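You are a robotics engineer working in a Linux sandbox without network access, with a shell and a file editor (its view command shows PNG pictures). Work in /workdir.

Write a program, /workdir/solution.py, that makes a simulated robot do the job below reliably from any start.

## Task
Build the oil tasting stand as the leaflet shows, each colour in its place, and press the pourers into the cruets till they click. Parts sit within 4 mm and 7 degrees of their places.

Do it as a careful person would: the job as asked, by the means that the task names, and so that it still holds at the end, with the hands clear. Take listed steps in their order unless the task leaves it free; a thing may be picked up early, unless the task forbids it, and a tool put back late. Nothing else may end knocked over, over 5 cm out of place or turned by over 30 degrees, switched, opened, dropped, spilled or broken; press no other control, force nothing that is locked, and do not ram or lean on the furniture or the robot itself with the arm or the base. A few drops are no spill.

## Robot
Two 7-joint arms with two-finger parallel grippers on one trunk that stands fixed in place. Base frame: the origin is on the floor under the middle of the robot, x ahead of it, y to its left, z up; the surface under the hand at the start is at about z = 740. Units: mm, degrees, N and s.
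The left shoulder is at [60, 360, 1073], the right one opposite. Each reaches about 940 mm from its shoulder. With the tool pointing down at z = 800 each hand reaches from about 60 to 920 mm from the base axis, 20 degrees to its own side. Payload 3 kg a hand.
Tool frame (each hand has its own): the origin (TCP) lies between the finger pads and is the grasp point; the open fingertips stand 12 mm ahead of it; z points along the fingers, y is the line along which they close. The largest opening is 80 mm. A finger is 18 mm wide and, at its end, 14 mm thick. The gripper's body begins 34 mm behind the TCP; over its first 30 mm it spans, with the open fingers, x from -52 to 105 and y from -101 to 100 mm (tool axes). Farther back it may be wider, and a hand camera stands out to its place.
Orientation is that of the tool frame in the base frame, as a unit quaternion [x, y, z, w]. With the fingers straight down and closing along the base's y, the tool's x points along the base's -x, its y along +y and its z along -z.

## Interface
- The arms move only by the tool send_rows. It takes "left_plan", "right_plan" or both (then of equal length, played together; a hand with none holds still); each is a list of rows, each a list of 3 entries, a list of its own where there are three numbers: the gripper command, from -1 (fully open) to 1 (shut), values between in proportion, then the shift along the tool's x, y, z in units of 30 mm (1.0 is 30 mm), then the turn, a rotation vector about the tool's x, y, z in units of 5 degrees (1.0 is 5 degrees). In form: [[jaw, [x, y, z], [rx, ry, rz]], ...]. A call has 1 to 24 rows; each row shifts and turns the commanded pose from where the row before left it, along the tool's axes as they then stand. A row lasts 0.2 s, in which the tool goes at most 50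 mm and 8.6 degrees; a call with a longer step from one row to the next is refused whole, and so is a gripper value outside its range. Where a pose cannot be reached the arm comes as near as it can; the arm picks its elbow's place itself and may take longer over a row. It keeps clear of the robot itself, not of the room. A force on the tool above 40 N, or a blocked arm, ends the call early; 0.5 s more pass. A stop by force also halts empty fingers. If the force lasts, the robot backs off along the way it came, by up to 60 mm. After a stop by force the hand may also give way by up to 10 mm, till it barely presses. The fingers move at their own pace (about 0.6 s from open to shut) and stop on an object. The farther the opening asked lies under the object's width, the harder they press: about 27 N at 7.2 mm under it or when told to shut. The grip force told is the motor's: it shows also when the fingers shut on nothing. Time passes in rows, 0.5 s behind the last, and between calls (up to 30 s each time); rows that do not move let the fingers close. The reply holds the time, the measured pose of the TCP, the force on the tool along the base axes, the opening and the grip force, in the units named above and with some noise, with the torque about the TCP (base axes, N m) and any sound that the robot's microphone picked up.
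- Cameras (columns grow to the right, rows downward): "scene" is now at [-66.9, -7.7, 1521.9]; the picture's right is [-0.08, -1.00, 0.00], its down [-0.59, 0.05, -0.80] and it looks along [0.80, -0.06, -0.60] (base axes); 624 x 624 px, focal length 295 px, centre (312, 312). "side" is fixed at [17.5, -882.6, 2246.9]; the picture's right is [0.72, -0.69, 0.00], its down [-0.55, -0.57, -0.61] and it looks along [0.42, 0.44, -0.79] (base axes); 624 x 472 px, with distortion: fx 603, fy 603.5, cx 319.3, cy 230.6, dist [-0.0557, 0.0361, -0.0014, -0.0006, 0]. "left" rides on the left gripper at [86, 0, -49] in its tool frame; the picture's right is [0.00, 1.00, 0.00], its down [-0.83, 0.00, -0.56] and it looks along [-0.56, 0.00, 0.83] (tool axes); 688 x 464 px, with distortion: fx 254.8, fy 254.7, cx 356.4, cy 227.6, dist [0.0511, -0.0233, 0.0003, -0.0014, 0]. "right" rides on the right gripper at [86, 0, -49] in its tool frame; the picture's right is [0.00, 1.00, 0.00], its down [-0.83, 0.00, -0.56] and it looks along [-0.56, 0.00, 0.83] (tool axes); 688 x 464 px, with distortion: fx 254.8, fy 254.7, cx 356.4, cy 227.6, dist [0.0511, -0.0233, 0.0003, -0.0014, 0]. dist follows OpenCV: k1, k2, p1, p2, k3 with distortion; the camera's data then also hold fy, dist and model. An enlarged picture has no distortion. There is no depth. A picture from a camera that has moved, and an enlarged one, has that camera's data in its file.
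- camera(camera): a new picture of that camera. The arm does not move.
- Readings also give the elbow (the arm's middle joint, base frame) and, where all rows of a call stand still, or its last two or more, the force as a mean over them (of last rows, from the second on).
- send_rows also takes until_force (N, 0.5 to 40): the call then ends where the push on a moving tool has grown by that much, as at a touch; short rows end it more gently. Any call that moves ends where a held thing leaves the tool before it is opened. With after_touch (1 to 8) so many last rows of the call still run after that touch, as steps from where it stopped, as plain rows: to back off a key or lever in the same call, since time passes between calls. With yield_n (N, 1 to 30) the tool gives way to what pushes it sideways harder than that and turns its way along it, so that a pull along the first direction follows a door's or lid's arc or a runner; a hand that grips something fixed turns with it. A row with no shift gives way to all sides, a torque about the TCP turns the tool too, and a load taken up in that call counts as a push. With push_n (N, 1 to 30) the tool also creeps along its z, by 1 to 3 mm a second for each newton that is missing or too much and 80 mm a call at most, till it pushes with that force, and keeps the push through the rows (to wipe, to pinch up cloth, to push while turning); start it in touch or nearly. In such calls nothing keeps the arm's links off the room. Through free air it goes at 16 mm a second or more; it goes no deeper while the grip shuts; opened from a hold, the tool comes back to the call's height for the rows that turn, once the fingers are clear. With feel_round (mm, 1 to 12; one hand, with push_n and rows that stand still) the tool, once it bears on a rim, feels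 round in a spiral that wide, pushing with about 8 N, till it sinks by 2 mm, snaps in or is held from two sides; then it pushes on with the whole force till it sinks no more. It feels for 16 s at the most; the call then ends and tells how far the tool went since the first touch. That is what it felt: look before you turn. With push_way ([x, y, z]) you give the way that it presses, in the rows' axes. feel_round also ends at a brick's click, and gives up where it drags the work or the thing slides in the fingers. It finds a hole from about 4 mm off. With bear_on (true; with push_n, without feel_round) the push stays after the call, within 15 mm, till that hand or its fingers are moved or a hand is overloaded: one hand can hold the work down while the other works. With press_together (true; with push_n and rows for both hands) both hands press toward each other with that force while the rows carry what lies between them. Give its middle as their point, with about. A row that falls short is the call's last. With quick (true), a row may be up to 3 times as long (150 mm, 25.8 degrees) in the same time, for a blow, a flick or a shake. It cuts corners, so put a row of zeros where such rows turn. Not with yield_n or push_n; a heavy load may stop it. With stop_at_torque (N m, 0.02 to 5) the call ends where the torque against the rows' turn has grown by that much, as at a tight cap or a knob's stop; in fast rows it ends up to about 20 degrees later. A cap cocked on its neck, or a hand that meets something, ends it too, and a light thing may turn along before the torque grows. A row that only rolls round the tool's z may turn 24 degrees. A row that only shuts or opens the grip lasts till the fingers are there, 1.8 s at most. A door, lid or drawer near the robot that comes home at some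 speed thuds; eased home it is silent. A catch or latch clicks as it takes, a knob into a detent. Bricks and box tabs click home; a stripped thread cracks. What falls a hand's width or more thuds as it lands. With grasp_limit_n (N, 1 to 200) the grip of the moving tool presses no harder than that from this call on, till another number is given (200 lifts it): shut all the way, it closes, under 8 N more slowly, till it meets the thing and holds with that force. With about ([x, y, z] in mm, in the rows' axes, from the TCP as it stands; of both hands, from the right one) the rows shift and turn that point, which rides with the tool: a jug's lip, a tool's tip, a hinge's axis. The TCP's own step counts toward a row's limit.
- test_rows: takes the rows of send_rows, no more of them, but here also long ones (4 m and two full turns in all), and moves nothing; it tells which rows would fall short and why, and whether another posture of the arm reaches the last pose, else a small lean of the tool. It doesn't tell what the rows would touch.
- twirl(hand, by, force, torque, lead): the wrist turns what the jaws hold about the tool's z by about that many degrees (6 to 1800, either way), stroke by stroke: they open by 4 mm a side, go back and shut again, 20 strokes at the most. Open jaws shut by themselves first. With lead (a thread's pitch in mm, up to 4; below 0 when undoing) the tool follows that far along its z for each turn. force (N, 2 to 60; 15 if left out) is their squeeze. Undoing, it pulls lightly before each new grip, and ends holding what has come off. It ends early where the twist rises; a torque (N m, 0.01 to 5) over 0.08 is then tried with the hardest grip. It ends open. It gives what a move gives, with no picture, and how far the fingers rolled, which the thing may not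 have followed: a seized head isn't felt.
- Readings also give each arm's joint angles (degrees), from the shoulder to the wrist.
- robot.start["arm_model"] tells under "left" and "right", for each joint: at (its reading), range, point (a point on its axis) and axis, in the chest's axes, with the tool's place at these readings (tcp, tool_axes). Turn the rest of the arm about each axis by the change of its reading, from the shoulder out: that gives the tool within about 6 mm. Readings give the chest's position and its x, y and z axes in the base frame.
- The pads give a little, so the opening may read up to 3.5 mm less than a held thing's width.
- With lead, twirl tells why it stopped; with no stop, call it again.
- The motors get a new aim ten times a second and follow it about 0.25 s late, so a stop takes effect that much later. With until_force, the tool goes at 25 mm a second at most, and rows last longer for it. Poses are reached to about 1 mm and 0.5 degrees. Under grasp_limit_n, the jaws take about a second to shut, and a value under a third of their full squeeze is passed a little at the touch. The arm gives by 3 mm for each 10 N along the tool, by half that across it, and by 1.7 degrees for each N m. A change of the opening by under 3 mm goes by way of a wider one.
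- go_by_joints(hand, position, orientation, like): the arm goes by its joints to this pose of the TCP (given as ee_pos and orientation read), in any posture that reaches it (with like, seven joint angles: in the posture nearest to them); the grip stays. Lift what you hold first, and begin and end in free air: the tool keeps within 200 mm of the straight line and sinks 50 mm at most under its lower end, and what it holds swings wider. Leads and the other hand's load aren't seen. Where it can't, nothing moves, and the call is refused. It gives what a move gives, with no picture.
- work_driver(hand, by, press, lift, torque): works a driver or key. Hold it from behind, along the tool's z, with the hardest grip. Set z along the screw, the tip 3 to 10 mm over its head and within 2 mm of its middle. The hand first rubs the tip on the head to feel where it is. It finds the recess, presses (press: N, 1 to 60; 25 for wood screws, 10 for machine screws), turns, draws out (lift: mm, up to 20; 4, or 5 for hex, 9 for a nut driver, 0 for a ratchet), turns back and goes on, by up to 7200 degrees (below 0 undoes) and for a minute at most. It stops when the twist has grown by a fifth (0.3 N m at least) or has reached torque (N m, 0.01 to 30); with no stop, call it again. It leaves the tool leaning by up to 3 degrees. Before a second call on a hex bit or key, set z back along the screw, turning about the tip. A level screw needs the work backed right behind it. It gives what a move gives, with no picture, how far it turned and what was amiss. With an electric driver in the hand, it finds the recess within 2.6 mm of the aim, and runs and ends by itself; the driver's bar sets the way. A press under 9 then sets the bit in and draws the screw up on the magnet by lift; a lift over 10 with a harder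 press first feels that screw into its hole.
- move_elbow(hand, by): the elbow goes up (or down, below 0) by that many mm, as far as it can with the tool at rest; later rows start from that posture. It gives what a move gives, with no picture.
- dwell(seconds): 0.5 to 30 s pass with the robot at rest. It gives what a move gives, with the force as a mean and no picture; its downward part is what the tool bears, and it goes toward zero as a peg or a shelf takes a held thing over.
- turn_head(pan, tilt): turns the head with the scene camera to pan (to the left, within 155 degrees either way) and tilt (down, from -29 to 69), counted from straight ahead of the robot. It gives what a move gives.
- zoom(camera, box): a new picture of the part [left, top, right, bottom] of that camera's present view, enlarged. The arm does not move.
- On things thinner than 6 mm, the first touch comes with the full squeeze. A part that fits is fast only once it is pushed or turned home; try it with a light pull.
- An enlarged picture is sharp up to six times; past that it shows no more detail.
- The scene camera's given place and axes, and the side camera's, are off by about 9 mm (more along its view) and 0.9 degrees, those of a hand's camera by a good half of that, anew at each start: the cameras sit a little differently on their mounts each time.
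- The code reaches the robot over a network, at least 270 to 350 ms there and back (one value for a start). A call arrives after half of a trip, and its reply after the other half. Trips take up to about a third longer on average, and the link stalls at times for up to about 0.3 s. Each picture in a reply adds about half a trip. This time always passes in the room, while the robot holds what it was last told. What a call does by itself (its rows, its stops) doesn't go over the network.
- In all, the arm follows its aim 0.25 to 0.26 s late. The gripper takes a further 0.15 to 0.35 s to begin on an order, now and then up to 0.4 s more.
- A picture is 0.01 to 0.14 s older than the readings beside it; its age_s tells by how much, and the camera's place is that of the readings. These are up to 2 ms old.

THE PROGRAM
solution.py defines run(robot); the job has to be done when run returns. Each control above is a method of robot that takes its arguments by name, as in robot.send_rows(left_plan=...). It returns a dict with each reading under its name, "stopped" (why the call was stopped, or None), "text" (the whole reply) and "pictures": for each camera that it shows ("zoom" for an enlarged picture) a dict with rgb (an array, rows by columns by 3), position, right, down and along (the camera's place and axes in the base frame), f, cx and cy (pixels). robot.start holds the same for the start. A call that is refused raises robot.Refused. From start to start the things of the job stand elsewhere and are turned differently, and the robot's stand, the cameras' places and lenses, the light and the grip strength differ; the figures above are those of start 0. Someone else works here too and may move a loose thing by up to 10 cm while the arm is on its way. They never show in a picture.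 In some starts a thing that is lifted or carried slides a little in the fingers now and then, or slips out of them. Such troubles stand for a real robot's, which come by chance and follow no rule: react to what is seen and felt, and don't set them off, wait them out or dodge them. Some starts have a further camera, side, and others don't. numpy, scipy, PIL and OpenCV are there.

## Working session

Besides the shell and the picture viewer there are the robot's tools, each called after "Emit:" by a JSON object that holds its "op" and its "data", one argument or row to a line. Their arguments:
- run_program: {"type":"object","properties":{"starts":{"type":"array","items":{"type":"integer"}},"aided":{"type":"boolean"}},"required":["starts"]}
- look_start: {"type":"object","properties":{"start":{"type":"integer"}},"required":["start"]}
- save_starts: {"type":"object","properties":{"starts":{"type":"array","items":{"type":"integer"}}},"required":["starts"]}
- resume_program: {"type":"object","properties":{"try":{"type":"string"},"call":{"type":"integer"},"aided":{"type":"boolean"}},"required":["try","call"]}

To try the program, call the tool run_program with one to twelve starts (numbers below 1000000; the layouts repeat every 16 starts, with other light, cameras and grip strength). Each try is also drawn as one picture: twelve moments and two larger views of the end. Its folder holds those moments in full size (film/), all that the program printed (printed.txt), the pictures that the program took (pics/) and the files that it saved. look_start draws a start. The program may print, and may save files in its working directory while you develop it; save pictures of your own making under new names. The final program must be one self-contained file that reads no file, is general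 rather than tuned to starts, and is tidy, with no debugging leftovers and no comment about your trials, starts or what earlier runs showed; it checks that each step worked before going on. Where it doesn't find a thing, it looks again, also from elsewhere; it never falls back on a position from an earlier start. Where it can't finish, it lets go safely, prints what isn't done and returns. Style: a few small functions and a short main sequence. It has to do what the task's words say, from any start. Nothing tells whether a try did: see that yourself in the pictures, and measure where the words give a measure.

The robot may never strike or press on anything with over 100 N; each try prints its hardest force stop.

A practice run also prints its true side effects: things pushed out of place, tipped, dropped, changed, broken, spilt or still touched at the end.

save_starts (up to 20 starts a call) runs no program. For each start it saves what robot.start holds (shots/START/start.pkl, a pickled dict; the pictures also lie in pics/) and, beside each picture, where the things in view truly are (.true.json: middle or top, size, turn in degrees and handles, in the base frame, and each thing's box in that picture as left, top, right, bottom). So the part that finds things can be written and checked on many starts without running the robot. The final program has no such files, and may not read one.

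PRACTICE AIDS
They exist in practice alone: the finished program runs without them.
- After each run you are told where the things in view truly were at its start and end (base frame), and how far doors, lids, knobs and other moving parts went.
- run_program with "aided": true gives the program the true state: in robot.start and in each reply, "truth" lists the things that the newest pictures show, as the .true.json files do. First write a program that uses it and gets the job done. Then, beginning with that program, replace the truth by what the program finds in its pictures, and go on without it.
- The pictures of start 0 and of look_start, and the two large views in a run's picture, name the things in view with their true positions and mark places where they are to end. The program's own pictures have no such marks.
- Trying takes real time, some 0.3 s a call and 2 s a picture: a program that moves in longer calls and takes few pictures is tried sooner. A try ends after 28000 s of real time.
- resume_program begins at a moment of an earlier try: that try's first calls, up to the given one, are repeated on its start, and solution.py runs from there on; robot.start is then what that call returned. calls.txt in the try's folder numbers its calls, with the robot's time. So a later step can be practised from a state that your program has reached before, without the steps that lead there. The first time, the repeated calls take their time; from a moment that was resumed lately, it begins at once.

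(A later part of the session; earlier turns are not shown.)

```bash
cd /workdir && cat src/d_arm.py src/e_bench.py
```

```text
# ---------------------------------------------------------------- the arms

WIDE_OPEN, SHUT = 80.0, 0.0
AT_EASE = [0, 20, 0, 105, 0, 45, -175]      # joint angles: the elbow up, the hand's camera on the far side


class Arm:
    """One arm: what it last read, its camera, and the part that it carries."""

    def __init__(self, robot, side):
        self.robot, self.side, self.outward = robot, side, 1 if side == "left" else -1
        chest = np.array(robot.start["chest position"])
        self.shoulder = chest + (60, 360 * self.outward, 0) @ np.array(robot.start["chest axes"])
        self.rest = shift(*self.shoulder + (660, 70 * self.outward, 30)) @ attitude(0, 10)
        self.opening, self.heard, self.load, self.hold = WIDE_OPEN, "", None, None
        self.read(robot.start)
        self.camera = Camera(robot, side, robot.start["pictures"][side], self)

    def read(self, reply):
        self.pose = shift(*reply[self.side + "_ee_pos"])
        self.pose[:3, :3] = Rotation.from_quat(reply[self.side + "_orientation"]).as_matrix()
        self.gap, self.joints = reply[self.side + "_finger_gap"], reply[self.side + "_joint angles"]
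        self.heard += reply.get("heard") or ""
        if self.load:
            self.load.pose = self.pose @ self.hold

    def carry(self, part, pose):
        """Notes that the part lies in the fingers, at this pose."""
        self.load, self.hold, part.pose = part, inv(self.pose) @ pose, pose

    def hand(self):
        fingers = [Thing(FINGER, self.pose @ turn(z=half) @ shift(y=self.gap / 2)) for half in (0, 180)]
        return [Thing(PALM, self.pose), *fingers]

    def rows(self, poses):
        steps = [inv(a) @ b for a, b in zip([self.pose, *poses], poses)]
        return [[1 - 2 * self.opening / WIDE_OPEN, (step[:3, 3] / 30).tolist(), (rotvec(step) / 5).tolist()]
                for step in steps]

    def reaches(self, *goals):
        """Whether the arm could take the hand through the goals."""
        poses = [pose for a, b in zip((self.pose, *goals), goals) for pose in (*swing_round(self, a, b), b)]
        return "fall short" not in self.robot.test_rows(**{self.side + "_plan": self.rows(poses)})["text"]

    def play(self, poses, **options):
        """Sends the hand through the poses. Returns why it stopped early, or None."""
        rows = self.rows(poses)
        for first in range(0, len(rows), 24):
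            reply = self.robot.send_rows(**{self.side + "_plan": rows[first:first + 24]}, **options)
            self.read(reply)
            if self.load and self.gap < 3:
                lost, self.load = self.load, None
                lost.lose()
                raise Trouble(f"the {lost} is no longer in the fingers")
            if reply["stopped"]:
                return reply["stopped"]
        return None

    def go(self, *goals):
        """Moves through free air by way of the goals, and comes to rest at the last."""
        for _ in range(3):
            legs = [between(a, b, 25 if self.load else 40) + [b] for a, b in zip((self.pose, *goals), goals)]
            stopped = self.play(sum(legs, []) + [goals[-1]])
            if stopped:
                raise Trouble(f"the {self.side} arm was stopped: {stopped}")
            goals = goals[-1:]
            if distance(self.pose, goals[0]) < 2 and angle(self.pose, goals[0]) < 0.9:
                return
        if distance(self.pose, goals[0]) > 6 or angle(self.pose, goals[0]) > 3:
            raise Trouble(f"the {self.side} arm falls short")

    def unwind(self):
        """From high in the air, goes to rest in an easy posture."""
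        orientation = Rotation.from_matrix(self.rest[:3, :3]).as_quat().tolist()
        with contextlib.suppress(self.robot.Refused):
            self.read(self.robot.go_by_joints(hand=self.side, position=self.rest[:3, 3].tolist(),
                                              orientation=orientation, like=AT_EASE))
        self.go(*swing_round(self, self.pose, self.rest), self.rest)

    def slide(self, by, step, **options):
        """Shifts the hand in a straight line. Returns why it stopped early, or None."""
        goal = shift(*by) @ self.pose
        return self.play(between(self.pose, goal, step) + [goal], **options)

    def press(self, force, rows, **options):
        """Pushes straight down."""
        self.play([self.pose] * rows, push_n=force, push_way=(-self.pose[2, :3]).tolist(), **options)

    def grip(self, opening):
        self.opening = min(opening, WIDE_OPEN)
        if opening > SHUT:
            self.load = None
        self.play([self.pose])


# ---------------------------------------------------------------- what stands where

TABLE_HEIGHT = 740.0
SEEN, PLAIN = 0.3, 0.55                     # a thing that shows this well is taken as seen; and as beyond doubt
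LEDGES = 0, BOARD_TOP, 17, SEAT             # where a dropped part may come to rest: table, board, rack, recess
BOARD_LOOKS = (-60, 60, 190, 50, 5), (-110, 0, 170, 0, 30), (-130, -20, 130, -25, 50)   # x, y, z, azimuth, pitch
LOOKOUTS = [(pitch, x, y, 150) for pitch, x in ((30, 740), (0, 600), (50, 880)) for y in (240, 40, 440)]


class Bench:
    """The arms, the head's camera, and what is known of the things on the table."""

    def __init__(self, robot):
        self.arms = [Arm(robot, side) for side in ("left", "right")]
        robot.turn_head(pan=-3, tilt=38)
        self.head = Camera(robot, "scene", robot.camera(camera="scene")["pictures"]["scene"])
        self.table, self.colours, self.step, self.fixtures = TABLE_HEIGHT, None, None, []
        self.rooms = {}                     # the hand's clearance at the poses tried for the next move
        self.board = Thing(BOARD, None, BASE.colour, BASE, 0)
        self.parts = [Thing(kind.shape, None, kind.colour or colour, kind)
                      for kind in STEPS for colour in COLOURS[:len(kind.seats)]]

    def things(self, without=None):
        everything = [self.board, *self.parts, *self.fixtures]
        return [thing for thing in everything if thing.pose is not None and thing is not without]

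    def loose(self, kind=None):
        """The parts that are in sight and not built in."""
        return [part for part in self.parts if part.seat is None and part.pose is not None and kind in (None, part.kind)]

    def missing(self):
        return [part for part in self.parts if part.pose is None]

    def obstacles(self, without=None):
        return np.concatenate([apply(thing.pose, thing.shape.skin) for thing in self.things(without)])

    def gaps(self, points, without=None):
        """How far each point lies from the nearest thing."""
        return np.min([box_distances(thing.shape.boxes, apply(inv(thing.pose), points))
                       for thing in self.things(without)], axis=0)

    def host(self, kind, seat):
        """The thing that takes a part in at this seat."""
        return next(thing for thing in self.things()
                    if thing.kind is kind.host and thing.seat == seat % len(kind.host.seats))

    def place(self, kind, seat):
        host = self.host(kind, seat)
        return host.pose @ inv(host.kind.seats[host.seat]) @ kind.seats[seat]

    def free_seats(self, kind):
        """From right to left."""
        taken = [part.seat for part in self.parts if part.kind is kind]
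        return [seat for seat in reversed(range(len(kind.seats))) if seat not in taken]

    def is_ready(self, thing, pose):
        """Whether a thing at this pose stands as it was laid out."""
        return not fallen(pose) and abs(pose[2, 3] - self.table - thing.kind.stands) < 2

    def note(self, thing, pose):
        """Takes down where a thing was seen. What is built in goes with the board."""
        for part in self.parts if thing is self.board else []:
            if part.seat is not None:
                part.pose = pose @ inv(thing.pose) @ part.pose
        if thing.kind.rack and self.is_ready(thing, pose):
            self.fixtures = [other for other in self.fixtures if distance(other.pose, pose) > 20]
            self.fixtures += racked(thing.kind, pose)
        thing.pose = pose

    def region(self, xs, ys):
        return np.array(list(itertools.product(xs, ys, (self.table, self.table + 120))))


def travel(bench, arm, goal):
    """Takes a hand to the goal, with the other one out of the way."""
    if distance(arm.pose, goal) < 12 and angle(arm.pose, goal) < 8:
        arm.go(goal)
    else:
        park(bench, [other for other in bench.arms if other is not arm])
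        arm.go(*route(bench, arm, goal))


def park(bench, arms):
    for arm in arms:
        if distance(arm.pose, arm.rest) > 12:
            arm.go(*route(bench, arm, arm.rest))
            if abs(arm.joints[0]) > 40 or arm.joints[1] < 0:
                arm.unwind()


def head_views(bench):
    return [bench.head.look(bench.region((520, 1000), ys)) for ys in ((-620, -130), (-260, 200), (80, 520))]


def hand_views(bench, lookouts):
    """Views from the hands, each of a square on the table."""
    for arm, pitch, x, y, half in lookouts:
        with contextlib.suppress(Trouble):
            travel(bench, arm, shift(710, y, bench.table + 270) @ attitude(0, pitch))
            yield arm.camera.look(bench.region((x - half, x + half), (y - half, y + half)))


def get_ready(bench):
    """Turns the hands' cameras to the table, finds the board, and learns from it how the cameras sit."""
    for arm in bench.arms:
        arm.unwind()
    for ys in ((-260, 200), (-620, 520)):
        view = bench.head.look(bench.region((520, 1000), ys))
        support, seen = sight_board(view, bench.table + np.arange(-36, 37, 12), BASE.yaws, TABLE)
        if support > SEEN:
            break
    else:
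        raise Trouble("the board is not to be seen")
    sightings = [(view, seen)]
    bench.board.pose = rough = shift(*seen[:2, 3], bench.table) @ turn(z=heading(seen))
    for arm in bench.arms:
        for x, y, z, azimuth, pitch in BOARD_LOOKS:
            arm.go(rough @ shift(x, y * arm.outward, z) @ attitude(azimuth * arm.outward, pitch))
            view = arm.camera.look()
            support, seen = sight_board(view, bench.table + np.arange(-24, 25, 6),
                                        heading(rough) + np.array((-2, 0, 2)), around(rough, 70))
            LOG('board', None, support, seen, rough)
            sightings += [(view, seen)] if support > SEEN else []
        arm.go(at_height(arm.pose, bench.table + 280), arm.rest)
    if len({view.camera for view, _ in sightings}) < 3:
        raise Trouble("a hand's camera does not show the board")
    bench.board.pose = calibrate(sightings)
    bench.table = bench.board.pose[2, 3]


def searches(bench, masks, part):
    """Ever wider searches for a part. Each gives how plainly it shows, and its pose."""
    kind, others, known = part.kind, bench.things(part), part.pose is not None
    standing = attitudes([0], yaws=kind.yaws or [0])
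    if known:
        yield judge(masks, kind, part.pose, others, 6)
    yield find(masks, kind, [shift(z=bench.table + kind.stands) @ stance for stance in standing],
               around(part.pose, 150) if known else TABLE, others)
    if part.last is None:
        return
    for seat in bench.free_seats(kind) if kind is bench.step else []:
        yield judge(masks, kind, bench.place(kind, seat), others)
    area = around(part.pose, 60) if known else around(part.last, 260)
    for (falls, doubt), ledge in itertools.product(((standing + attitudes([90]), 0.03), (kind.falls, 0.1)), LEDGES):
        level = bench.table + ledge
        borne = area[bench.gaps(np.c_[area, np.full(len(area), level)], part) < 8] if ledge else area
        quality, pose = find(masks, kind, [kind.shape.resting(fall, level) for fall in falls], borne, others)
        LOG('fallen', part, quality, pose, None, ledge, doubt)
        yield quality - doubt, pose


def seek(bench, views, part):
    """How plainly the views show a part, and its pose."""
    found = 0.0, None
    for result in searches(bench, colour_masks(views, part.colour, bench.things(part)), part):
        found = best([found, result])
        if found[0] > PLAIN:
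            break
    return found


def look_again(bench, views, thing):
    """Sees where a thing stands now, be it where it was or near there. Returns whether it was seen."""
    quality, pose = seek(bench, views, thing)
    LOG('pre', thing, quality, pose, thing.pose)
    if quality > SEEN:
        bench.note(thing, pose)
    return quality > SEEN


def search(bench, views):
    """Looks for the missing parts. The plain and tall ones come first, since they may hide or resemble others."""
    for least in (0.42, SEEN):
        found = {part: seek(bench, views, part) for part in bench.missing()}
        while found := {part: one for part, one in found.items() if one[0] > least}:
            part = max(found, key=lambda part: found[part][0] + part.shape.height / 600)
            (quality, pose), others = found.pop(part), bench.things(part)
            if judge(colour_masks(views, part.colour, others), part.kind, pose, others)[0] < quality - 0.1:
                quality, pose = seek(bench, views, part)
            LOG('search', part, quality, pose, None)
            if quality > least:
                bench.note(part, pose)


def find_leaflet(bench, views):
    for view in views:
        plan = None if bench.colours else read_leaflet(view, bench.table)
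        if plan:
            bench.colours = plan[0]
            bench.fixtures.append(Thing(LEAFLET, plan[1]))


def survey(bench):
    """Reads the leaflet and sees where the loose parts are; while one is missing, it looks from elsewhere too."""
    views = [arm.camera.look() for arm in bench.arms if distance(arm.pose, arm.rest) > 12]
    park(bench, bench.arms)
    views += head_views(bench)
    views += hand_views(bench, [(arm, 40, 770, 320 * arm.outward, 200) for arm in bench.arms])
    for thing in [bench.board, *bench.loose()] if bench.step else []:
        if not look_again(bench, views, thing) and thing is not bench.board:
            thing.lose()
    lasts = [part.last[:2, 3] for part in bench.missing() if part.last is not None]
    lookouts = [(arm, pitch, x, y * arm.outward, half) for pitch, x, y, half in LOOKOUTS for arm in bench.arms]
    lookouts.sort(key=lambda lookout: min((np.linalg.norm(last - lookout[2:4]) for last in lasts), default=0))
    for more in itertools.chain([[]], ([view] for view in hand_views(bench, lookouts))):
        views = views[:5] + (views[5:] + more)[-3:]
        find_leaflet(bench, views)
        search(bench, views)
        if bench.colours and not bench.missing():
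            return
    if not bench.colours:
        raise Trouble("the leaflet cannot be read")
```

```bash
cd /workdir && cat src/f_job.py
```

```text
# ---------------------------------------------------------------- choosing a grasp

# Where a part is to go (a seat on the board, or else a spot to wait on), the hand's pose on it,
# and by how much it is turned about its axis on the way.
Plan = namedtuple("Plan", "cost part seat spot arm grip hand spin")
LET_GO = 8.0                                # the fingers open this much wider to let go
EASY, DETOUR = 9.0, 6.0                     # what an easy plan costs at most; what setting a part aside adds


def way_off(part, pose, hand, frame=UPRIGHT):
    """The shift up the frame's z that takes the hand clear of a part at this pose."""
    top = ((apply(pose, part.shape.corners) - hand[:3, 3]) @ frame[:3, 2]).max()
    return frame[:3, 2] * (top + (54 if fallen(pose) else 32))


def taking(part, pose, grip, hand):
    """The hand's pose on a part at this pose, and the shift by which it comes and goes."""
    take = pose @ turn(y=-grip.tip) @ hand
    return take, way_off(part, pose, take, pose @ grip.frame)


def putting(part, pose, hand):
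    """The same for putting it there."""
    return pose @ hand, np.maximum(way_off(part, pose, pose @ hand), (0, 0, part.kind.entry + 10))


def neighbours(bench, part, pose):
    """The points of other things that may be in the hand's way at a part."""
    own_rack = part.kind.rack if bench.is_ready(part, pose) else None
    points = np.concatenate([apply(thing.pose, thing.shape.skin) for thing in bench.things(part)
                             if thing.shape is not own_rack])
    near = np.linalg.norm(points[:, :2] - pose[:2, 3], axis=1) < 380
    return points[near & (points[:, 2] > min(part.shape.lowest(pose), bench.table + BOARD_TOP) + 1)]


def awkwardness(bench, arm, pose, off, opening, obstacles):
    """How much is against the hand coming to a pose in a straight line, from this far off."""
    cost = max(strain(arm, pose), strain(arm, shift(*off) @ pose))
    if cost == np.inf or headroom(bench, pose, corners_of(finger_boxes(opening))) < -5:
        return np.inf
    key = arm, opening, *pose.round(2).flat, *off.round()
    if key not in bench.rooms:
        way = [shift(*off * t) @ pose for t in np.linspace(0, 1, 4)]
        bench.rooms[key] = clearance(bench, arm, way, opening, obstacles)
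    return cost + max(12 - bench.rooms[key], 0) ** 2 / 16 if bench.rooms[key] > 2 else np.inf


def plans(bench, part, start, seat=None, spot=None):
    """The ways to take a part from the start and put it in a seat, or down on a spot."""
    goal = bench.place(part.kind, seat) if spot is None else spot
    here, there = neighbours(bench, part, start), neighbours(bench, part, goal)
    grips = [grip for grip in part.kind.grips if lean(start @ grip.frame) < 50 and (grip.firm or seat is None)]
    for arm, grip in itertools.product(bench.arms, grips):
        spins = (0,) if fallen(goal) else grip.spins
        for pitch in grip.pitches:
            takes = [(awkwardness(bench, arm, *taking(part, start, grip, hand), grip.opening, here), hand)
                     for hand in grip.hands(pitch)]
            takes = sorted((take for take in takes if take[0] < np.inf), key=lambda take: take[0])
            for (cost, hand), spin in itertools.product(takes[:1] if len(spins) > 1 else takes, spins):
                cost += awkwardness(bench, arm, *putting(part, goal @ turn(z=spin), hand), grip.width + LET_GO, there)
                cost += grip.cost + abs(pitch - np.mean(grip.pitches)) / 20 + DETOUR * (seat is None)
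                if cost < np.inf:
                    yield Plan(cost, part, seat, spot, arm, grip, hand, spin)


def target(bench, plan):
    return (bench.place(plan.part.kind, plan.seat) if plan.spot is None else plan.spot) @ turn(z=plan.spin)


def own_seats(bench, part):
    return [seat for seat in bench.free_seats(part.kind) if part.colour == (part.kind.colour or bench.colours[seat])]


def vacant_racks(bench, part):
    return [rack.pose for rack in bench.fixtures if rack.shape is part.kind.rack
            and all(distance(rack.pose, other.pose) > 20 for other in bench.loose(part.kind))]


def free_spots(bench, part):
    """Poses on clear places of the table in which a part could wait, the nearest first."""
    shape, (x, y) = part.shape, part.pose[:2, 3]
    places = itertools.product(np.arange(570, max(x, 720), 35), y + np.arange(-280, 281, 35))
    rests = [rest for rest in part.kind.rests if lean(rest) < lean(part.pose) + 45]
    for place, rest in itertools.product(sorted(places, key=lambda at: np.hypot(at[0] - x, at[1] - y)), rests):
        spot = shape.resting(shift(*place - apply(rest, shape.middle)[:2]) @ rest, bench.table)
        skin = apply(spot, shape.skin[::5])
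        if skin[:, 0].min() > 535 and abs(place[1]) < max(abs(y) + 1, 400) and bench.gaps(skin, part).min() > 16:
            yield spot


def detours(bench, part):
    """The ways to set a part aside, on the nearest spot from which it is easy to go on, or at least possible."""
    def onward(spot):
        goals = [(seat, None) for seat in own_seats(bench, part)] + [(None, rack) for rack in racks if fallen(spot)]
        return (plan.cost for goal in goals for plan in plans(bench, part, spot, *goal))

    racks = vacant_racks(bench, part)
    spots = racks + list(itertools.islice(free_spots(bench, part), 300 if fallen(part.pose) else 45))
    limits = [(EASY - 3, 18), (20, np.inf)] if fallen(part.pose) else [(EASY - 3, np.inf)]
    for (most_on, most_there), spot in itertools.product(limits, spots):
        if any(cost < most_on for cost in onward(spot)):
            ways = [plan for plan in plans(bench, part, part.pose, spot=spot) if plan.cost < most_there]
            if ways:
                return ways
    return []


def options(bench, kind, parts):
    """The next moves for some parts. Seats are filled from right to left; a part that is hard to get at is set aside."""
    found = []
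    for seat in bench.free_seats(kind):
        found += [plan for part in parts if seat in own_seats(bench, part)
                  for plan in plans(bench, part, part.pose, seat)]
        if any(plan.cost < EASY or fallen(plan.part.pose) for plan in found):
            return found
    return found + [plan for part in parts for plan in detours(bench, part)]


def in_reach(bench, plan):
    take, off = taking(plan.part, plan.part.pose, plan.grip, plan.hand)
    put, up = putting(plan.part, target(bench, plan), plan.hand)
    return plan.arm.reaches(shift(*off) @ take, take, shift(*off) @ take, shift(*up) @ put, put)


def choose(bench, kind):
    """The next move of a step; a part that has gone astray comes first."""
    bench.rooms = {}
    astray = [part for part in bench.loose(kind) if not bench.is_ready(part, part.pose)]
    found = sorted(options(bench, kind, astray) or options(bench, kind, bench.loose(kind)), key=lambda plan: plan.cost)
    if not found:
        raise Trouble(f"no {kind.name} can be found and reached")
    return next((plan for plan in found[:12] if in_reach(bench, plan)), found[0])


# ---------------------------------------------------------------- taking a part

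def is_gone(bench, view, part):
    """Whether a place where a part should plainly show holds nothing of its colour."""
    core = apply(part.pose, part.shape.core)
    shown = view.shows(core, bench.things(part))
    return shown.mean() > 0.5 and sample(view.mask(part.colour), view.project(core))[shown].mean() < 0.05


def approach(bench, plan, wary):
    """Brings the open hand over the part and looks. Returns whether the plan still holds."""
    arm, part, expected = plan.arm, plan.part, plan.part.pose
    take, off = taking(part, part.pose, plan.grip, plan.hand)
    arm.opening = plan.grip.opening
    travel(bench, arm, shift(*off) @ take)
    view = arm.camera.look()
    if not look_again(bench, [view], part):
        raise Trouble(f"the {part} is not where it was")
    for other in bench.loose() if wary else ():
        if other is not part and distance(other.pose, part.pose) < 220 and is_gone(bench, view, other):
            raise Trouble(f"the {other} is not where it was")
    return distance(part.pose, expected) < 5 and angle(part.pose, expected) < 10


def pick_up(plan):
    arm, part = plan.arm, plan.part
    take, off = taking(part, part.pose, plan.grip, plan.hand)
    arm.go(shift(*off - 8 * unit(off)) @ take)
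    arm.slide((take - arm.pose)[:3, 3], 5, until_force=6)
    LOG('down', part, 0, arm.pose, take)
    if distance(arm.pose, take) > (8 if fallen(part.pose) else 4):
        raise Trouble(f"the fingers met something on their way down to the {part}")
    arm.grip(SHUT)
    if abs(arm.gap - plan.grip.width) > 4:
        raise Trouble(f"the fingers did not close on the {part}")
    short = (inv(take) @ arm.pose)[:3, 3] * (1, 0, 1)
    arm.carry(part, arm.pose @ shift(*-short) @ inv(plan.hand))
    arm.slide(off, 10)


# ---------------------------------------------------------------- putting it in

def check_hold(bench, arm, view):
    """Sees how the part lies in the fingers now: as before, slid down, or swung round."""
    part, pivot = arm.load, shift(*arm.pose[:3, 3]) @ turn(z=heading(arm.pose))
    swing, spin = min(120 / distance(arm.pose, part.pose), 2), 1.5 if part.kind.yaws else 0
    cases = [(part.pose, (2, 1, 1, swing / 3, swing, spin), 0),
             (shift(z=-5) @ part.pose, (2, 1, 3, swing / 3, swing, spin), 0.05),
             (shift(z=-2) @ part.pose, (5, 1, 10, 1, 15, spin), 0.12)]
    support, pose = likeliest(view, part.shape, cases, bench.things(part), pivot)
    LOG('hold', part, [support], pose, part.pose)
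    if support < SEEN:
        raise Trouble(f"it cannot be seen how the {part} lies in the fingers")
    arm.carry(part, pose)


def check_host(bench, host, place, view):
    """Sees where the thing that is to take a part in stands now."""
    play = np.array((1, 1, 0, 0, 0, 0.25 if host.kind.yaws else 0))
    cases = [(host.pose, 2 * play, 0), (host.pose, 5 * play, 0.06)]
    support, pose = likeliest(view, host.shape, cases, bench.things(host), place)
    LOG('host', host, support, pose @ inv(host.pose) @ place, place)
    if support < SEEN:
        raise Trouble(f"the {host} is not where it was")
    bench.note(host, pose)


def insert(arm, goal, entry, feel=2.5):
    """Lowers the load into its place, feeling for the opening if it meets the rim. Returns whether it went in."""
    def height():
        return arm.load.pose[2, 3] - goal[2, 3]

    arm.go(shift(z=entry + 7) @ goal @ inv(arm.hold))
    for above, gain in ((entry + 5, 1), (entry + 3, 0.6)):
        arm.slide((shift(z=above) @ goal - arm.load.pose)[:3, 3] * (gain, gain, 1), 5)
    LOG('aim', arm.load, 0, arm.load.pose, goal)
    arm.slide((0, 0, -height() - 5), 2, until_force=5)
    LOG('lowered', arm.load, 0, arm.load.pose, goal)
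    if entry and height() > entry / 2:
        arm.press(7, 3, feel_round=feel)
        LOG('felt', arm.load, 0, arm.load.pose, goal)
    if 1.5 + entry / 30 < height() < entry - 3:
        arm.press(7, int(np.clip(height() / 2, 8, 24)), yield_n=1)
        LOG('yield', arm.load, 0, arm.load.pose, goal)
    return height() < max(5, entry / 4)


def clicked(arm):
    return arm.heard.rfind("snap") > arm.heard.rfind("pop")


def let_go(plan):
    arm = plan.arm
    arm.grip(max(arm.gap, plan.grip.width) + LET_GO)
    arm.slide(way_off(plan.part, arm.pose @ inv(plan.hand), arm.pose), 15)


def set_down(bench, plan, spot):
    """Puts the load down on a spot or, where there is no way there, straight down."""
    arm, part, rack = plan.arm, plan.part, plan.part.kind.rack
    entry = rack.height - part.shape.lowest(UPRIGHT) if rack and bench.is_ready(part, spot) else 0
    try:
        travel(bench, arm, shift(z=entry + 20) @ spot @ inv(arm.hold))
        with contextlib.suppress(Trouble):
            check_hold(bench, arm, arm.camera.look(apply(part.pose, part.shape.corners), 45))
        insert(arm, spot, entry)
        part.pose = spot
    except Trouble:
        if arm.load:
            arm.slide((0, 0, bench.table - part.shape.lowest(part.pose)), 3, until_force=4)
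        raise
    finally:
        let_go(plan)


def lower_in(bench, plan):
    """Holds the load over its seat, looks, and lowers it in; after a miss it looks again and feels more widely."""
    arm, part, kind = plan.arm, plan.part, plan.part.kind
    hover, feel = shift(z=kind.entry + 12), 2.5
    for _ in range(7):
        travel(bench, arm, hover @ target(bench, plan) @ inv(arm.hold))
        view = arm.camera.look(apply(part.pose, part.shape.corners), 45)
        check_hold(bench, arm, view)
        check_host(bench, bench.host(kind, plan.seat), target(bench, plan), view)
        goal = target(bench, plan)
        if distance(part.pose, hover @ goal) < 5 and angle(part.pose, goal) < 4:
            if insert(arm, goal, kind.entry, feel):
                return
            arm.slide((0, 0, (hover @ goal - part.pose)[2, 3]), 10)
            feel = 5
    raise Trouble(f"the {part} does not go in")


def put_in(bench, plan):
    """Builds the load in, lets go, and checks that it sits in its place."""
    arm, part, kind = plan.arm, plan.part, plan.part.kind
    arm.heard = ""
    lower_in(bench, plan)
    goal = target(bench, plan)
    for force in (10, 18) if kind is POURERS else ():
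        if not clicked(arm):
            arm.press(force, 8, yield_n=1)
            LOG('pressed', arm.load, force, arm.load.pose, goal)
    let_go(plan)
    view = arm.camera.look(apply(part.pose, part.shape.corners), 25)
    support, part.pose = likeliest(view, part.shape, [(goal, (3, 3, 0, 0, 0, 1 if kind.yaws else 0), 0)],
                                   bench.things(part))
    LOG('after', part, support, part.pose, goal, arm.heard)
    if support < SEEN or distance(part.pose, goal) > 5:
        raise Trouble(f"the {part} does not sit in its place")
    if kind is POURERS and not clicked(arm):
        raise Trouble(f"the {part} has not clicked")
    part.seat = plan.seat


def move(bench, plan):
    """Carries a plan out. Whatever happens, the hand ends empty and clear of the part."""
    origin = plan.part.pose
    try:
        pick_up(plan)
        if plan.spot is None:
            put_in(bench, plan)
        else:
            set_down(bench, plan, target(bench, plan))
    except Trouble:
        if plan.arm.load:
            set_down(bench, plan, origin)
        else:
            let_go(plan)
        raise


def build(bench, kind):
    """One step of the leaflet: puts in all parts of a kind. After a trouble it looks round afresh."""
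    bench.step, troubles = kind, 0
    for _ in range(len(kind.seats) + 20):
        try:
            plan = choose(bench, kind)
            LOG('plan', plan.part, plan.cost, plan.part.pose, plan.spot, plan.arm.side, kind.grips.index(plan.grip), rotvec(plan.hand @ turn(x=180)).round(), plan.spin)
            if approach(bench, plan, wary=troubles < 2):
                move(bench, plan)
        except Trouble as trouble:
            print(f"Trouble: {trouble}.")
            LOG('trouble', None, 0, None, None, str(trouble))
            troubles += 1
            if troubles > 5:
                break
            survey(bench)
            if not bench.loose(kind):
                break
        if not bench.free_seats(kind):
            return
    raise Trouble(f"the {kind.name} step cannot be finished")


def run(robot):
    bench = Bench(robot)
    try:
        get_ready(bench)
        survey(bench)
        for kind in STEPS:
            build(bench, kind)
    except (Trouble, robot.Refused) as trouble:
        print(f"Giving up: {trouble}.")
    try:
        park(bench, bench.arms)
    except (Trouble, robot.Refused) as trouble:
        print(f"The hands stay where they are: {trouble}.")
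    left = ", ".join(str(part) for part in bench.parts if part.seat is None)
    print(f"Not done: {left}." if left else "The stand is built.")
```

```bash
cd /workdir && cat dev/notes.py dev/t_fall.py dev/t_seek.py dev/t_drop.py dev/t_plan.py dev/t_survey.py dev/ed.py; ls runs; ls runs/015* | head -30
```

```text
from offline import *
import functools
def LOG(*a): pass
@functools.lru_cache(16)
def notes(n): return pickle.load(open(rundir(n)+'/notes.pkl','rb'))
KINDS={k.name:k for k in STEPS+(BASE,)}
def true_of(n,e):
    L=load(n); c=e['call']; kind=e['name'].split()[-1]; ref=e['pose'] if e['pose'] is not None else e['expected']
    if kind not in SH or kind=='pourer' or ref is None or L[c][0]!='zoom': return None
    T=[t for t in L[c][2].get('truth',[]) if t['name'].endswith(kind)]
    return min(T,key=lambda t:distance(tpose(t),ref),default=None)
def f(a,d=1): return '('+' '.join(f'{x:.{d}f}' for x in np.ravel(a))+')'
def line(n,e):
    s=f"{e['call']} {e['tag']} {e['name']} {f(e['value'],2) if np.any(e['value']) else ''}"
    if e['pose'] is not None:
        s+=' d'+f((e['pose']-e['expected'])[:3,3])+' r'+f(rotvec(e['pose']@inv(e['expected']))) if e['expected'] is not None else f(e['pose'][:3,3],0)
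    t=true_of(n,e) if e['tag'] in('pre','hold','after','nb') else None
    if t and e['pose'] is not None: s+=' vsT'+f((e['pose']-tpose(t))[:3,3])+(f" tilt{t['tilt']}" if t['tilt'] else '')
    return s+' '+' '.join(str(m) for m in e['more'])
def tell(n,a=0,b=9999,tags=None,name=''):
    for e in notes(n):
        if a<=e['call']<=b and (tags is None and e['tag']!='nb' or tags and e['tag'] in tags) and name in e['name']: print(line(n,e))
def restore(n,e):
    """A Bench as it was at a note, and the rig to rebuild views."""
    r=Rig(n); st=e['state']; b=Bench.__new__(Bench); b.arms=list(r.arms.values()); b.head=r.cams['scene']; b.table,b.colours=st['table'],st['colours']
    for k,c in r.cams.items(): c.error,c.white=st['cams'][k]
    th=[Thing(KINDS[k].shape,p,c,KINDS[k],s) if isinstance(k,str) else Thing(KINDS[k[0]].rack if k else LEAFLET,p) for k,c,p,s in st['things']]
    b.board,b.parts,b.fixtures=th[0],th[1:21],th[21:]
    j=e['call']
    while 'left_ee_pos' not in r.L[j][2]: j-=1
    for a in b.arms:
        a.read(r.L[j][2])
        if a.side in st['loads']: a.load,a.hold=b.parts[st['loads'][a.side][0]],st['loads'][a.side][1]
    b.rig=r; return b
def note_at(n,call,tag=None): return [e for e in notes(n) if e['call']==call and tag in(None,e['tag'])][-1]
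def overlay(n,call,tag=None):
    b=restore(n,note_at(n,call,tag)); v=b.rig.view(call); im=(v.rgb*170).clip(0,255).astype(np.uint8)[:,:,::-1].copy()
    for t in b.things():
        if t.kind:
            for p in v.outline(t.shape,t.pose,b.things(t))[1]: cv2.circle(im,tuple((p*16).round().astype(int).tolist()),14,(255,0,255),-1,cv2.LINE_AA,4)
    return im
def moved(n):
    """Loose things whose true place changed on the table."""
    seen=[]
    for i,l in enumerate(load(n)):
        for t in l[2].get('truth',[]) if l[0] in('zoom','start','camera') else []:
            c=np.array(t['centre']); onboard=610<c[0]<830 and -240<c[1]<140
            if t['foot_top_z'][0]<755 and not onboard and not any(nm==t['name'] and np.linalg.norm(c-p)<3 for nm,p in seen):
                seen.append((t['name'],c))
                if i>36: print('  new at',i,t['name'],c,'tilt',t['tilt'],'| plans',[(e['call'],e['name']) for e in notes(n) if e['tag']=='plan' and e['call']<=i][-2:])
def digest(n):
    """One short line for each put-in: what was not plain."""
    out=[]; cur=''
    for e in notes(n):
        t=e['tag']; d=(e['pose']-e['expected'])[:3,3] if e['pose'] is not None and e['expected'] is not None else None
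        if t=='plan': out.append(cur); w=e['name'].split(); cur=f"{e['call']}:{w[0][0]}{w[1][:2]}{e['more'][0][0].upper()}"
        if t=='hold' and (np.linalg.norm(d)>2.5 or angle(e['pose'],e['expected'])>2.5 or e['value'][0]<.42): cur+=f" hold{e['value'][0]:.2f}{f(d,0)}{angle(e['pose'],e['expected']):.0f}"
        if t=='host' and (np.linalg.norm(d)>2.5 or e['value']<.42): cur+=f" host{e['value']:.2f}{f(d[:2],0)}"
        if t in('lowered','felt','yield','pressed') and (d[2]>1.5 or t!='lowered'): cur+=f" {t[0]}{d[2]:.1f}"
        if t=='after' and (e['value']<.42 or np.linalg.norm(d)>2.5 or ('pourer' in e['name'])!=('snap' in e['more'][0])): cur+=f" after{e['value']:.2f}{f(d[:2],0)}'{e['more'][0]}'"
        if t in('gone','unseen','seated?'): cur+=f" {t}[{e['name']} {e['value']:.2f}]"
        if t=='pre' and (e['value']<.45 or np.linalg.norm(d if d is not None else 9)>5) and cur.count(' ')==0: cur+=f" pre{e['value']:.2f}"
        if t=='trouble': cur+=' TROUBLE'
    print(n[1],' | '.join(c for c in out+[cur] if ' ' in c))
if __name__=='__main__': exec(sys.argv[1])
"""Dry run of the recovery of fallen parts."""
from t_plan import *
name=sys.argv[1]; rng=np.random.default_rng(int(sys.argv[3]) if len(sys.argv)>3 else 0)
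kind=next(k for k in STEPS if k.name==name)
for trial in range(int(sys.argv[2])):
    s=int(rng.integers(16)); b=fake(s); b.step=kind
    for k in STEPS:
        n=len(k.seats) if k is not kind else int(rng.integers(len(k.seats)))
        for seat in b.free_seats(k)[:n]:
            q=next(q for q in b.loose(k) if seat in own_seats(b,q)); q.pose,q.seat=b.place(k,seat),seat
        if k is kind: break
    seat=b.free_seats(kind)[0]; q=next(q for q in b.loose(kind) if seat in own_seats(b,q)); a,g=q.pose[:2,3],b.place(kind,seat)[:2,3]
    while True:
        xy=a+(g-a)*rng.uniform()**1.5+rng.normal(0,25,2); rest=turn(z=rng.uniform(-180,180))@LYING
        on=abs(xy[0]-720)<94 and abs(xy[1]+50)<180
        pose=q.shape.resting(shift(*xy-apply(rest,q.shape.middle)[:2])@rest,740+24*on)
        if b.gaps(apply(pose,q.shape.skin),q).min()>0.5: break
    q.pose=pose; t0=time.time(); out=f'L{s} seat{seat} at{xy.round()} h{heading(pose):.0f} {"board" if on else "table"}:'
    try:
        for i in range(6):
            before=q.pose; r=act(b,kind,True); out+=r if q.pose is not before else ' (other)'
            if q.seat is not None: break
    except Trouble as e: out+=f' TROUBLE {e}'
    print('OK ' if q.seat is not None else 'BAD',round(time.time()-t0),out,flush=True)
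"""The search for a dropped part, on the views of a logged survey."""
from notes import *
import notes as N
def LOG(tag,thing,q,pose,exp,*more):
    if tag=='fallen': print('    ',tag,more,round(q,2),None if pose is None else (pose[:3,3].round(),round(heading(pose)),round(lean(pose))),round(time.time()-t0),flush=True)
import offline; offline.LOG=LOG
n=(int(sys.argv[1]),int(sys.argv[2])); name=sys.argv[3]; L=load(n)
tr=[e for e in notes(n) if e['tag']=='trouble'][int(sys.argv[4]) if len(sys.argv)>4 else 0]; print(tr['call'],tr['more'])
b=restore(n,tr); b.step=KINDS[name.split()[-1]]
part=[p for p in b.parts if str(p)==name and p.pose is None][0]
side=[k[:-5] for k in L[tr['call']][1] if k.endswith('_plan')][0]; part.last=shift(*L[tr['call']][2][side+'_ee_pos'])
idx=[i for i in range(tr['call'],len(L)) if L[i][0]=='zoom'][:5]; views=[b.rig.view(i) for i in idx]
print({(tuple(t['centre']),t['yaw'],t['tilt'],tuple(t['foot_top_z'])) for i in idx for t in L[i][2]['truth'] if t['name'].endswith(part.kind.name) and t['tilt']>3})
t0=time.time(); q,pose=seek(b,views,part); print(q,apply(pose,part.shape.middle).round(1),heading(pose),lean(pose),part.shape.lowest(pose)-b.table,time.time()-t0)
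sheet([draw(v,[(part.shape,pose)],others=b.things(part)) for v in views if v.shows(apply(pose,part.shape.core),[]).any()],2,1)
"""What became of each dropped part."""
from notes import *
run=int(sys.argv[1])
for s in sys.argv[2:]:
    n=(run,int(s)); N=notes(n); L=load(n)
    for i,e in enumerate(N):
        if e['tag']=='trouble' and 'no longer' in e['more'][0]:
            name=e['more'][0][4:].split(' is ')[0]; kind=name.split()[-1]; out=f"{s} {e['call']} {name}: "; tried=0
            T=[t for l in L[e['call']:e['call']+14] for t in l[2].get('truth',[]) if t['name'].endswith(kind) and t['tilt']>3]
            if T: t=T[-1]; out+=f"true{f(t['centre'],0)} yaw{t['yaw']} tilt{t['tilt']} foot{t['foot_top_z'][0]-740} |"
            for g in N[i+1:]:
                if g['tag']=='trouble': out+=' TR:'+g['more'][0][:28]; break
                if g['name']!=name: continue
                if g['tag']=='fallen': tried+=1
                if g['tag'] in('search','pre') and g['pose'] is not None:
                    sh=KINDS[kind].shape; out+=f" {g['tag']}@{g['call']}[{tried}]{g['value']:.2f}{f(apply(g['pose'],sh.middle),0)}h{heading(g['pose']):.0f}l{lean(g['pose']):.0f}"; tried=0
                if g['tag']=='plan': out+=f" plan{g['more'][0][0]}g{g['more'][1]}c{g['value']:.0f}"+('' if g['expected'] is None else f(np.r_[g['expected'][:2,3],lean(g['expected'])],0))
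                if g['tag']=='after': out+=' DONE'; break
            print(out+(f' [{tried}]' if tried else ''))
"""Kinematic dry run of the planner on true layouts."""
from offline import *
import json
def LOG(*a): pass
def layout(s):
    seen={}
    for f in glob.glob(f'/workdir/shots/{s}/pics/*.true.json'):
        j=json.load(open(f)); j=j if isinstance(j,list) else j.get('things',j)
        for t in j: seen[(t['name'],tuple(np.round(t['centre'][:2])))]=t
    return list(seen.values())
def fake(s):
    st=pickle.load(open(f'/workdir/shots/{s}/start.pkl','rb'))
    class R:
        start=st
        def turn_head(**k): pass
        def camera(**k): return st
        def test_rows(**k): return dict(text='')
    b=Bench(R); b.set_aside=[]; b.colours=COLOURS; b.board.pose=shift(720,-50,740); T=layout(s)
    b.fixtures.append(Thing(LEAFLET,shift(975,-100,740)))
    for k,p in enumerate(b.parts):
        if p.kind is POURERS: pose=shift(610+56.67*(k%4),190,758)
        elif p.kind is TILES: pose=shift(640+50*((k+s)%4),-465,745)
        else: t=next(t for t in T if t['name'].endswith(p.kind.name) and COL.get(t['name'].split()[0],p.colour)==p.colour and not t.get('used')); t['used']=1; pose=tpose(t)
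        b.note(p,pose if p.kind.yaws else shift(*pose[:3,3]))
    for a in b.arms:
        a.pose=a.rest; a.corners=0; a.joints=AT_EASE
        def go(*g,a=a):
            a.corners=max(a.corners,len(g)); a.top=max(p[2,3] for p in g); a.pose=g[-1]
        a.go=go
    return b
def act(b,kind,always=False):
    p=choose(b,kind); a=p.arm; a.corners=0; was=p.part.pose
    a.opening=a.gap=p.grip.opening; take,off=taking(p.part,p.part.pose,p.grip,p.hand)
    travel(b,a,shift(*off)@take); a.opening=0; a.gap=p.grip.width; a.carry(p.part,a.pose@inv(p.hand))
    goal=target(b,p); b.set_aside+=[p.part]*(p.seat is None); travel(b,a,shift(z=kind.entry+10 if p.spot is None else 35)@goal@p.hand); a.load=None
    p.part.pose,p.part.seat=goal,p.seat; a.pose=shift(*way_off(p.part,goal,goal@p.hand))@goal@p.hand; a.opening=a.gap=p.grip.width+8
    if always or p.cost>9+9*(kind is SIGNS) or p.seat is None or a.corners>3:
        return f" [{p.seat}{a.side[0]}{was[:2,3].round()}{np.r_[p.spot[:2,3],heading(p.spot),lean(p.spot)].round() if p.seat is None else ''} c{p.cost:.0f} az{wrap(heading(take)+180):.0f}>{wrap(heading(goal@p.hand)+180):.0f} p{180-lean(take):.0f}>{180-lean(goal@p.hand):.0f} g{kind.grips.index(p.grip)}{' SIDE' if a.corners>3 else ''} z{a.top:.0f}]"
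    return ''
def dry(b,always=False):
    out=''
    for kind in STEPS:
        out+=f' {kind.name[:3]}:'
        while b.loose(kind):
            assert len(b.set_aside)<5
            try: out+=act(b,kind,always)
            except Trouble as e:
                out+=f' TROUBLE {e} {[(str(q),q.pose[:2,3].round()) for q in b.loose(kind)]}'
                for q,i in zip(b.loose(kind),b.free_seats(kind)): q.pose,q.seat=b.place(kind,i),i
                for a in b.arms: a.pose=a.rest; a.load=None
    return out
if __name__=='__main__':
    for s in map(int,sys.argv[1:]):
        t0=time.time(); o=dry(fake(s),len(sys.argv)==2); print(s,round(time.time()-t0),o,flush=True)
"""The first survey's search on logged views."""
from notes import *
import offline
def LOG(tag,thing,q,pose,exp,*more):
    if tag=='search': out.append(f'{str(thing)[0]}{thing.kind.name[:2]}{q:.2f}')
offline.LOG=LOG
for s in sys.argv[2:]:
    n=(int(sys.argv[1]),int(s)); L=load(n); e=[e for e in notes(n) if e['tag']=='search'][0]; b=restore(n,e); b.step=None; out=[]
    idx=[i for i in range(e['call']+1) if L[i][0]=='zoom'][-5:]; views=[b.rig.view(i) for i in idx]; t0=time.time()
    search(b,views); T=[t for i in idx for t in L[i][2]['truth']]
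    err=[(str(p),round(min(distance(tpose(t),p.pose) for t in T if t['name'].endswith(p.kind.name)))) for p in b.loose() if p.kind is not POURERS]
    print(s,round(time.time()-t0),' '.join(out),[e for e in err if e[1]>3],[str(p) for p in b.missing()],flush=True)
def edit(name, *pairs):
    f=f'/workdir/src/{name}.py' if '/' not in name else name
    s=open(f).read()
    for a,b in pairs:
        assert s.count(a)==1,(name,a,s.count(a))
        s=s.replace(a,b)
    open(f,'w').write(s)
def between(name,a,b,new):
    f=f'/workdir/src/{name}.py'; s=open(f).read(); i=s.index(a); j=s.index(b,i) if b else len(s)
    open(f,'w').write(s[:i]+new+s[j:])
002_start0
003_start0
004_start0
006_start0
007_start0
008_start0
008_start16
009_start1
009_start12
009_start18
009_start21
009_start3
009_start41
009_start46
009_start7
010_start0
010_start17
010_start35
010_start52
011_start0
011_start17
011_start35
011_start52
012_start100
012_start101
012_start102
012_start103
012_start104
012_start105
012_start106
012_start107
013_start128
013_start129
013_start130
013_start133
013_start135
013_start142
013_start200
013_start201
014_start0
015_start300
015_start301
015_start302
015_start303
015_start304
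015_start305
015_start306
015_start307
keep_012.py
src_013
runs/015_start300:
calls.txt
film
film.png
log.pkl
notes.pkl
pics
printed.txt
solution.py

runs/015_start301:
calls.txt
film
film.png
log.pkl
notes.pkl
pics
printed.txt
solution.py

runs/015_start302:
calls.txt
film
film.png
log.pkl
notes.pkl
pics
printed.txt
solution.py
```

```bash
cd /workdir && export OMP_NUM_THREADS=1 OPENBLAS_NUM_THREADS=1 && cp -r src runs/src_015 && cat dev/offline.py | head -60 && python3 dev/notes.py "
for run,ss in ((12,range(100,108)),(13,(128,129,130,133,135,142,200,201)),(15,(300,301,302,304,306,307))):
  for s in ss:
    n=(run,s)
    try: N=notes(n)
    except Exception as e: print(n,e); continue
    B=[t['centre'] for l in load(n) for t in l[2].get('truth',[]) if t['name'].endswith('board')]
    print(n,'board moved',f(np.array(B[-1])-B[0]) if B else None,' '.join(e['name'].split()[-1][:2]+f((e['pose']-e['expected'])[2,3]) for e in N if e['tag']=='lowered' and (e['pose']-e['expected'])[2,3]>2.5)[:230])
"
```

```text
import sys; sys.path.insert(0,'/workdir')
from lg import *
def source(*names): return ''.join(open(f'/workdir/src/{n}.py').read() for n in names)
def picture(n,i):
    p=dict(next(iter(load(n)[i][2]['pictures'].values()))); p['rgb']=cv2.imread(picfile(n,i))[:,:,::-1].copy(); return p
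STARTS9=[(9,s) for s in (1,18,3,21,7,41,12,46)]
import os,time
exec(source(*sorted(f[:-3] for f in os.listdir('/workdir/src') if f.endswith('.py'))))
class Rig:
    """Rebuilds cameras and views from a log."""
    def __init__(s,n):
        s.n=n; s.L=load(n)
        class R: start=dict(s.L[0][2],pictures={k:dict(v,rgb=np.zeros((464,688,3) if k!='scene' else (624,624,3))) for k,v in s.L[0][2]['pictures'].items()})
        s.arms={k:Arm(R,k) for k in('left','right')}; s.cams={k:a.camera for k,a in s.arms.items()}
        s.cams['scene']=Camera(R,'scene',R.start['pictures']['scene'])
    def view(s,i):
        cam=s.L[i][1]['camera']
        if cam!='scene':
            j=i
            while cam+'_ee_pos' not in s.L[j][2]: j-=1
            s.arms[cam].read(s.L[j][2])
        return View(picture(s.n,i),s.cams[cam])
def draw(view,items,out=None,others=()):
    im=(view.rgb*170).clip(0,255).astype(np.uint8)[:,:,::-1].copy()
    for shape,pose,*c in items:
        for p in view.outline(shape,pose,others)[1]: cv2.circle(im,tuple((p*16).round().astype(int).tolist()),12,c[0] if c else (255,0,255),-1,cv2.LINE_AA,4)
    if out: cv2.imwrite(out,im)
    return im
def sheet(ims,cols=4,scale=.7):
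    for k,im in enumerate(ims): cv2.imwrite(f'v/s{k}.png',im)
    montage([f'v/s{k}.png' for k in range(len(ims))],'v/a.png',cols,scale)
def six(p): return np.r_[p[:3,3],rotvec(p)].round(2)
np.set_printoptions(precision=2)
SH=dict(tile=TILE,dish=DISH,post=POST,rail=RAIL,cruet=CRUET,sign=SIGN,pourer=POURER)
def tshape(t): return SH[t['name'].split()[-1]]
def tpose(t): return shift(*t['centre'][:2],t['foot_top_z'][0])@turn(z=t['yaw']+90)
COL=dict(lemon='yellow',basil='green',chilli='red',garlic='blue')
B=Thing(BOARD,None,'walnut',BASE)
def calibrated(n,scene_idx=None):
    r=Rig(n); S=[r.view(i) for i in tagged(n,lambda t:t['tag']=='survey')[:4]]
    q,b=find(S[:1],B,740); out=[q]
    q,b=find(S[2:3],B,740); out.append(q); sights=[(S[2],b)]
    for i in tagged(n,lambda t:t['tag']=='board'):
        v=r.view(i); q,b=find([v],B,740); sights.append((v,b)); out.append(q)
    r.board=calibrate(sights); r.S=S; r.q=np.array(out); r.sights=sights
    return r
import pickle
def cached(n):
    """Views of a run-9 start with a stored calibration."""
    f=f'/workdir/dev/cal_{n[1]}.pkl'
    if not os.path.exists(f):
        r=calibrated(n); pickle.dump((r.board,{k:(c.error,c.white) for k,c in r.cams.items()}),open(f,'wb'))
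    r=Rig(n); r.board,cal=pickle.load(open(f,'rb'))
    for k,c in r.cams.items(): c.error,c.white=cal[k]
    r.V=[r.view(i) for i in tagged(n,lambda t:t['tag']=='survey')[1:4]+tagged(n,lambda t:t['tag']=='over')]
    r.T={(t['name'],round(t['centre'][0]/20),round(t['centre'][1]/20)):t for l in r.L for t in l[2].get('truth',[])}.values()
    return r
(12, 100) board moved None di(8.5) si(13.1) si(12.8)
(12, 101) board moved None po(12.6) cr(3.5)
(12, 102) board moved None ti(14.9) di(9.2) di(8.9) cr(3.3)
(12, 103) board moved None ti(14.2) po(12.6) po(12.0) po(14.9) si(13.5) si(12.1)
(12, 104) board moved None ti(13.8) po(13.7) po(12.4) po(12.6) po(11.7) po(9.9) po(13.8) po(12.2)
(12, 105) board moved None di(9.3) po(13.2) cr(3.2) si(13.1)
(12, 106) board moved None di(9.4) po(12.3) cr(4.0)
(12, 107) board moved None ti(13.4) ti(14.2) di(8.4) po(12.5) cr(2.7) si(12.9)
(13, 128) board moved None 
(13, 129) board moved None ti(14.6) po(12.5)
(13, 130) board moved None po(13.6) ra(19.4) ra(19.6) ra(19.6) ra(19.7) ra(7.5)
(13, 133) board moved None 
(13, 135) board moved None 
(13, 142) board moved None ti(10.1) ti(4.6) ti(4.7) ti(4.4) ti(4.5)
(13, 200) board moved None di(9.3) di(8.7) po(12.5)
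(13, 201) board moved None ti(13.3) di(8.4) di(8.8) di(8.7) di(8.1)
(15, 300) board moved None ti(3.5) di(8.6) di(8.8)
(15, 301) board moved None ti(14.0) ti(8.2) ti(7.7) ti(21.0) ti(18.7) di(10.0) po(13.2) ra(14.6)
(15, 302) board moved None ti(4.4) di(8.8) di(10.0) po(13.9) po(13.2)
(15, 304) board moved None ti(13.7)
(15, 306) board moved None ti(15.1) di(8.4)
(15, 307) board moved None ti(14.2) di(10.5) di(8.3) po(3.3) si(7.0) si(6.9) si(7.2) si(6.2) si(6.6) si(7.0)
```

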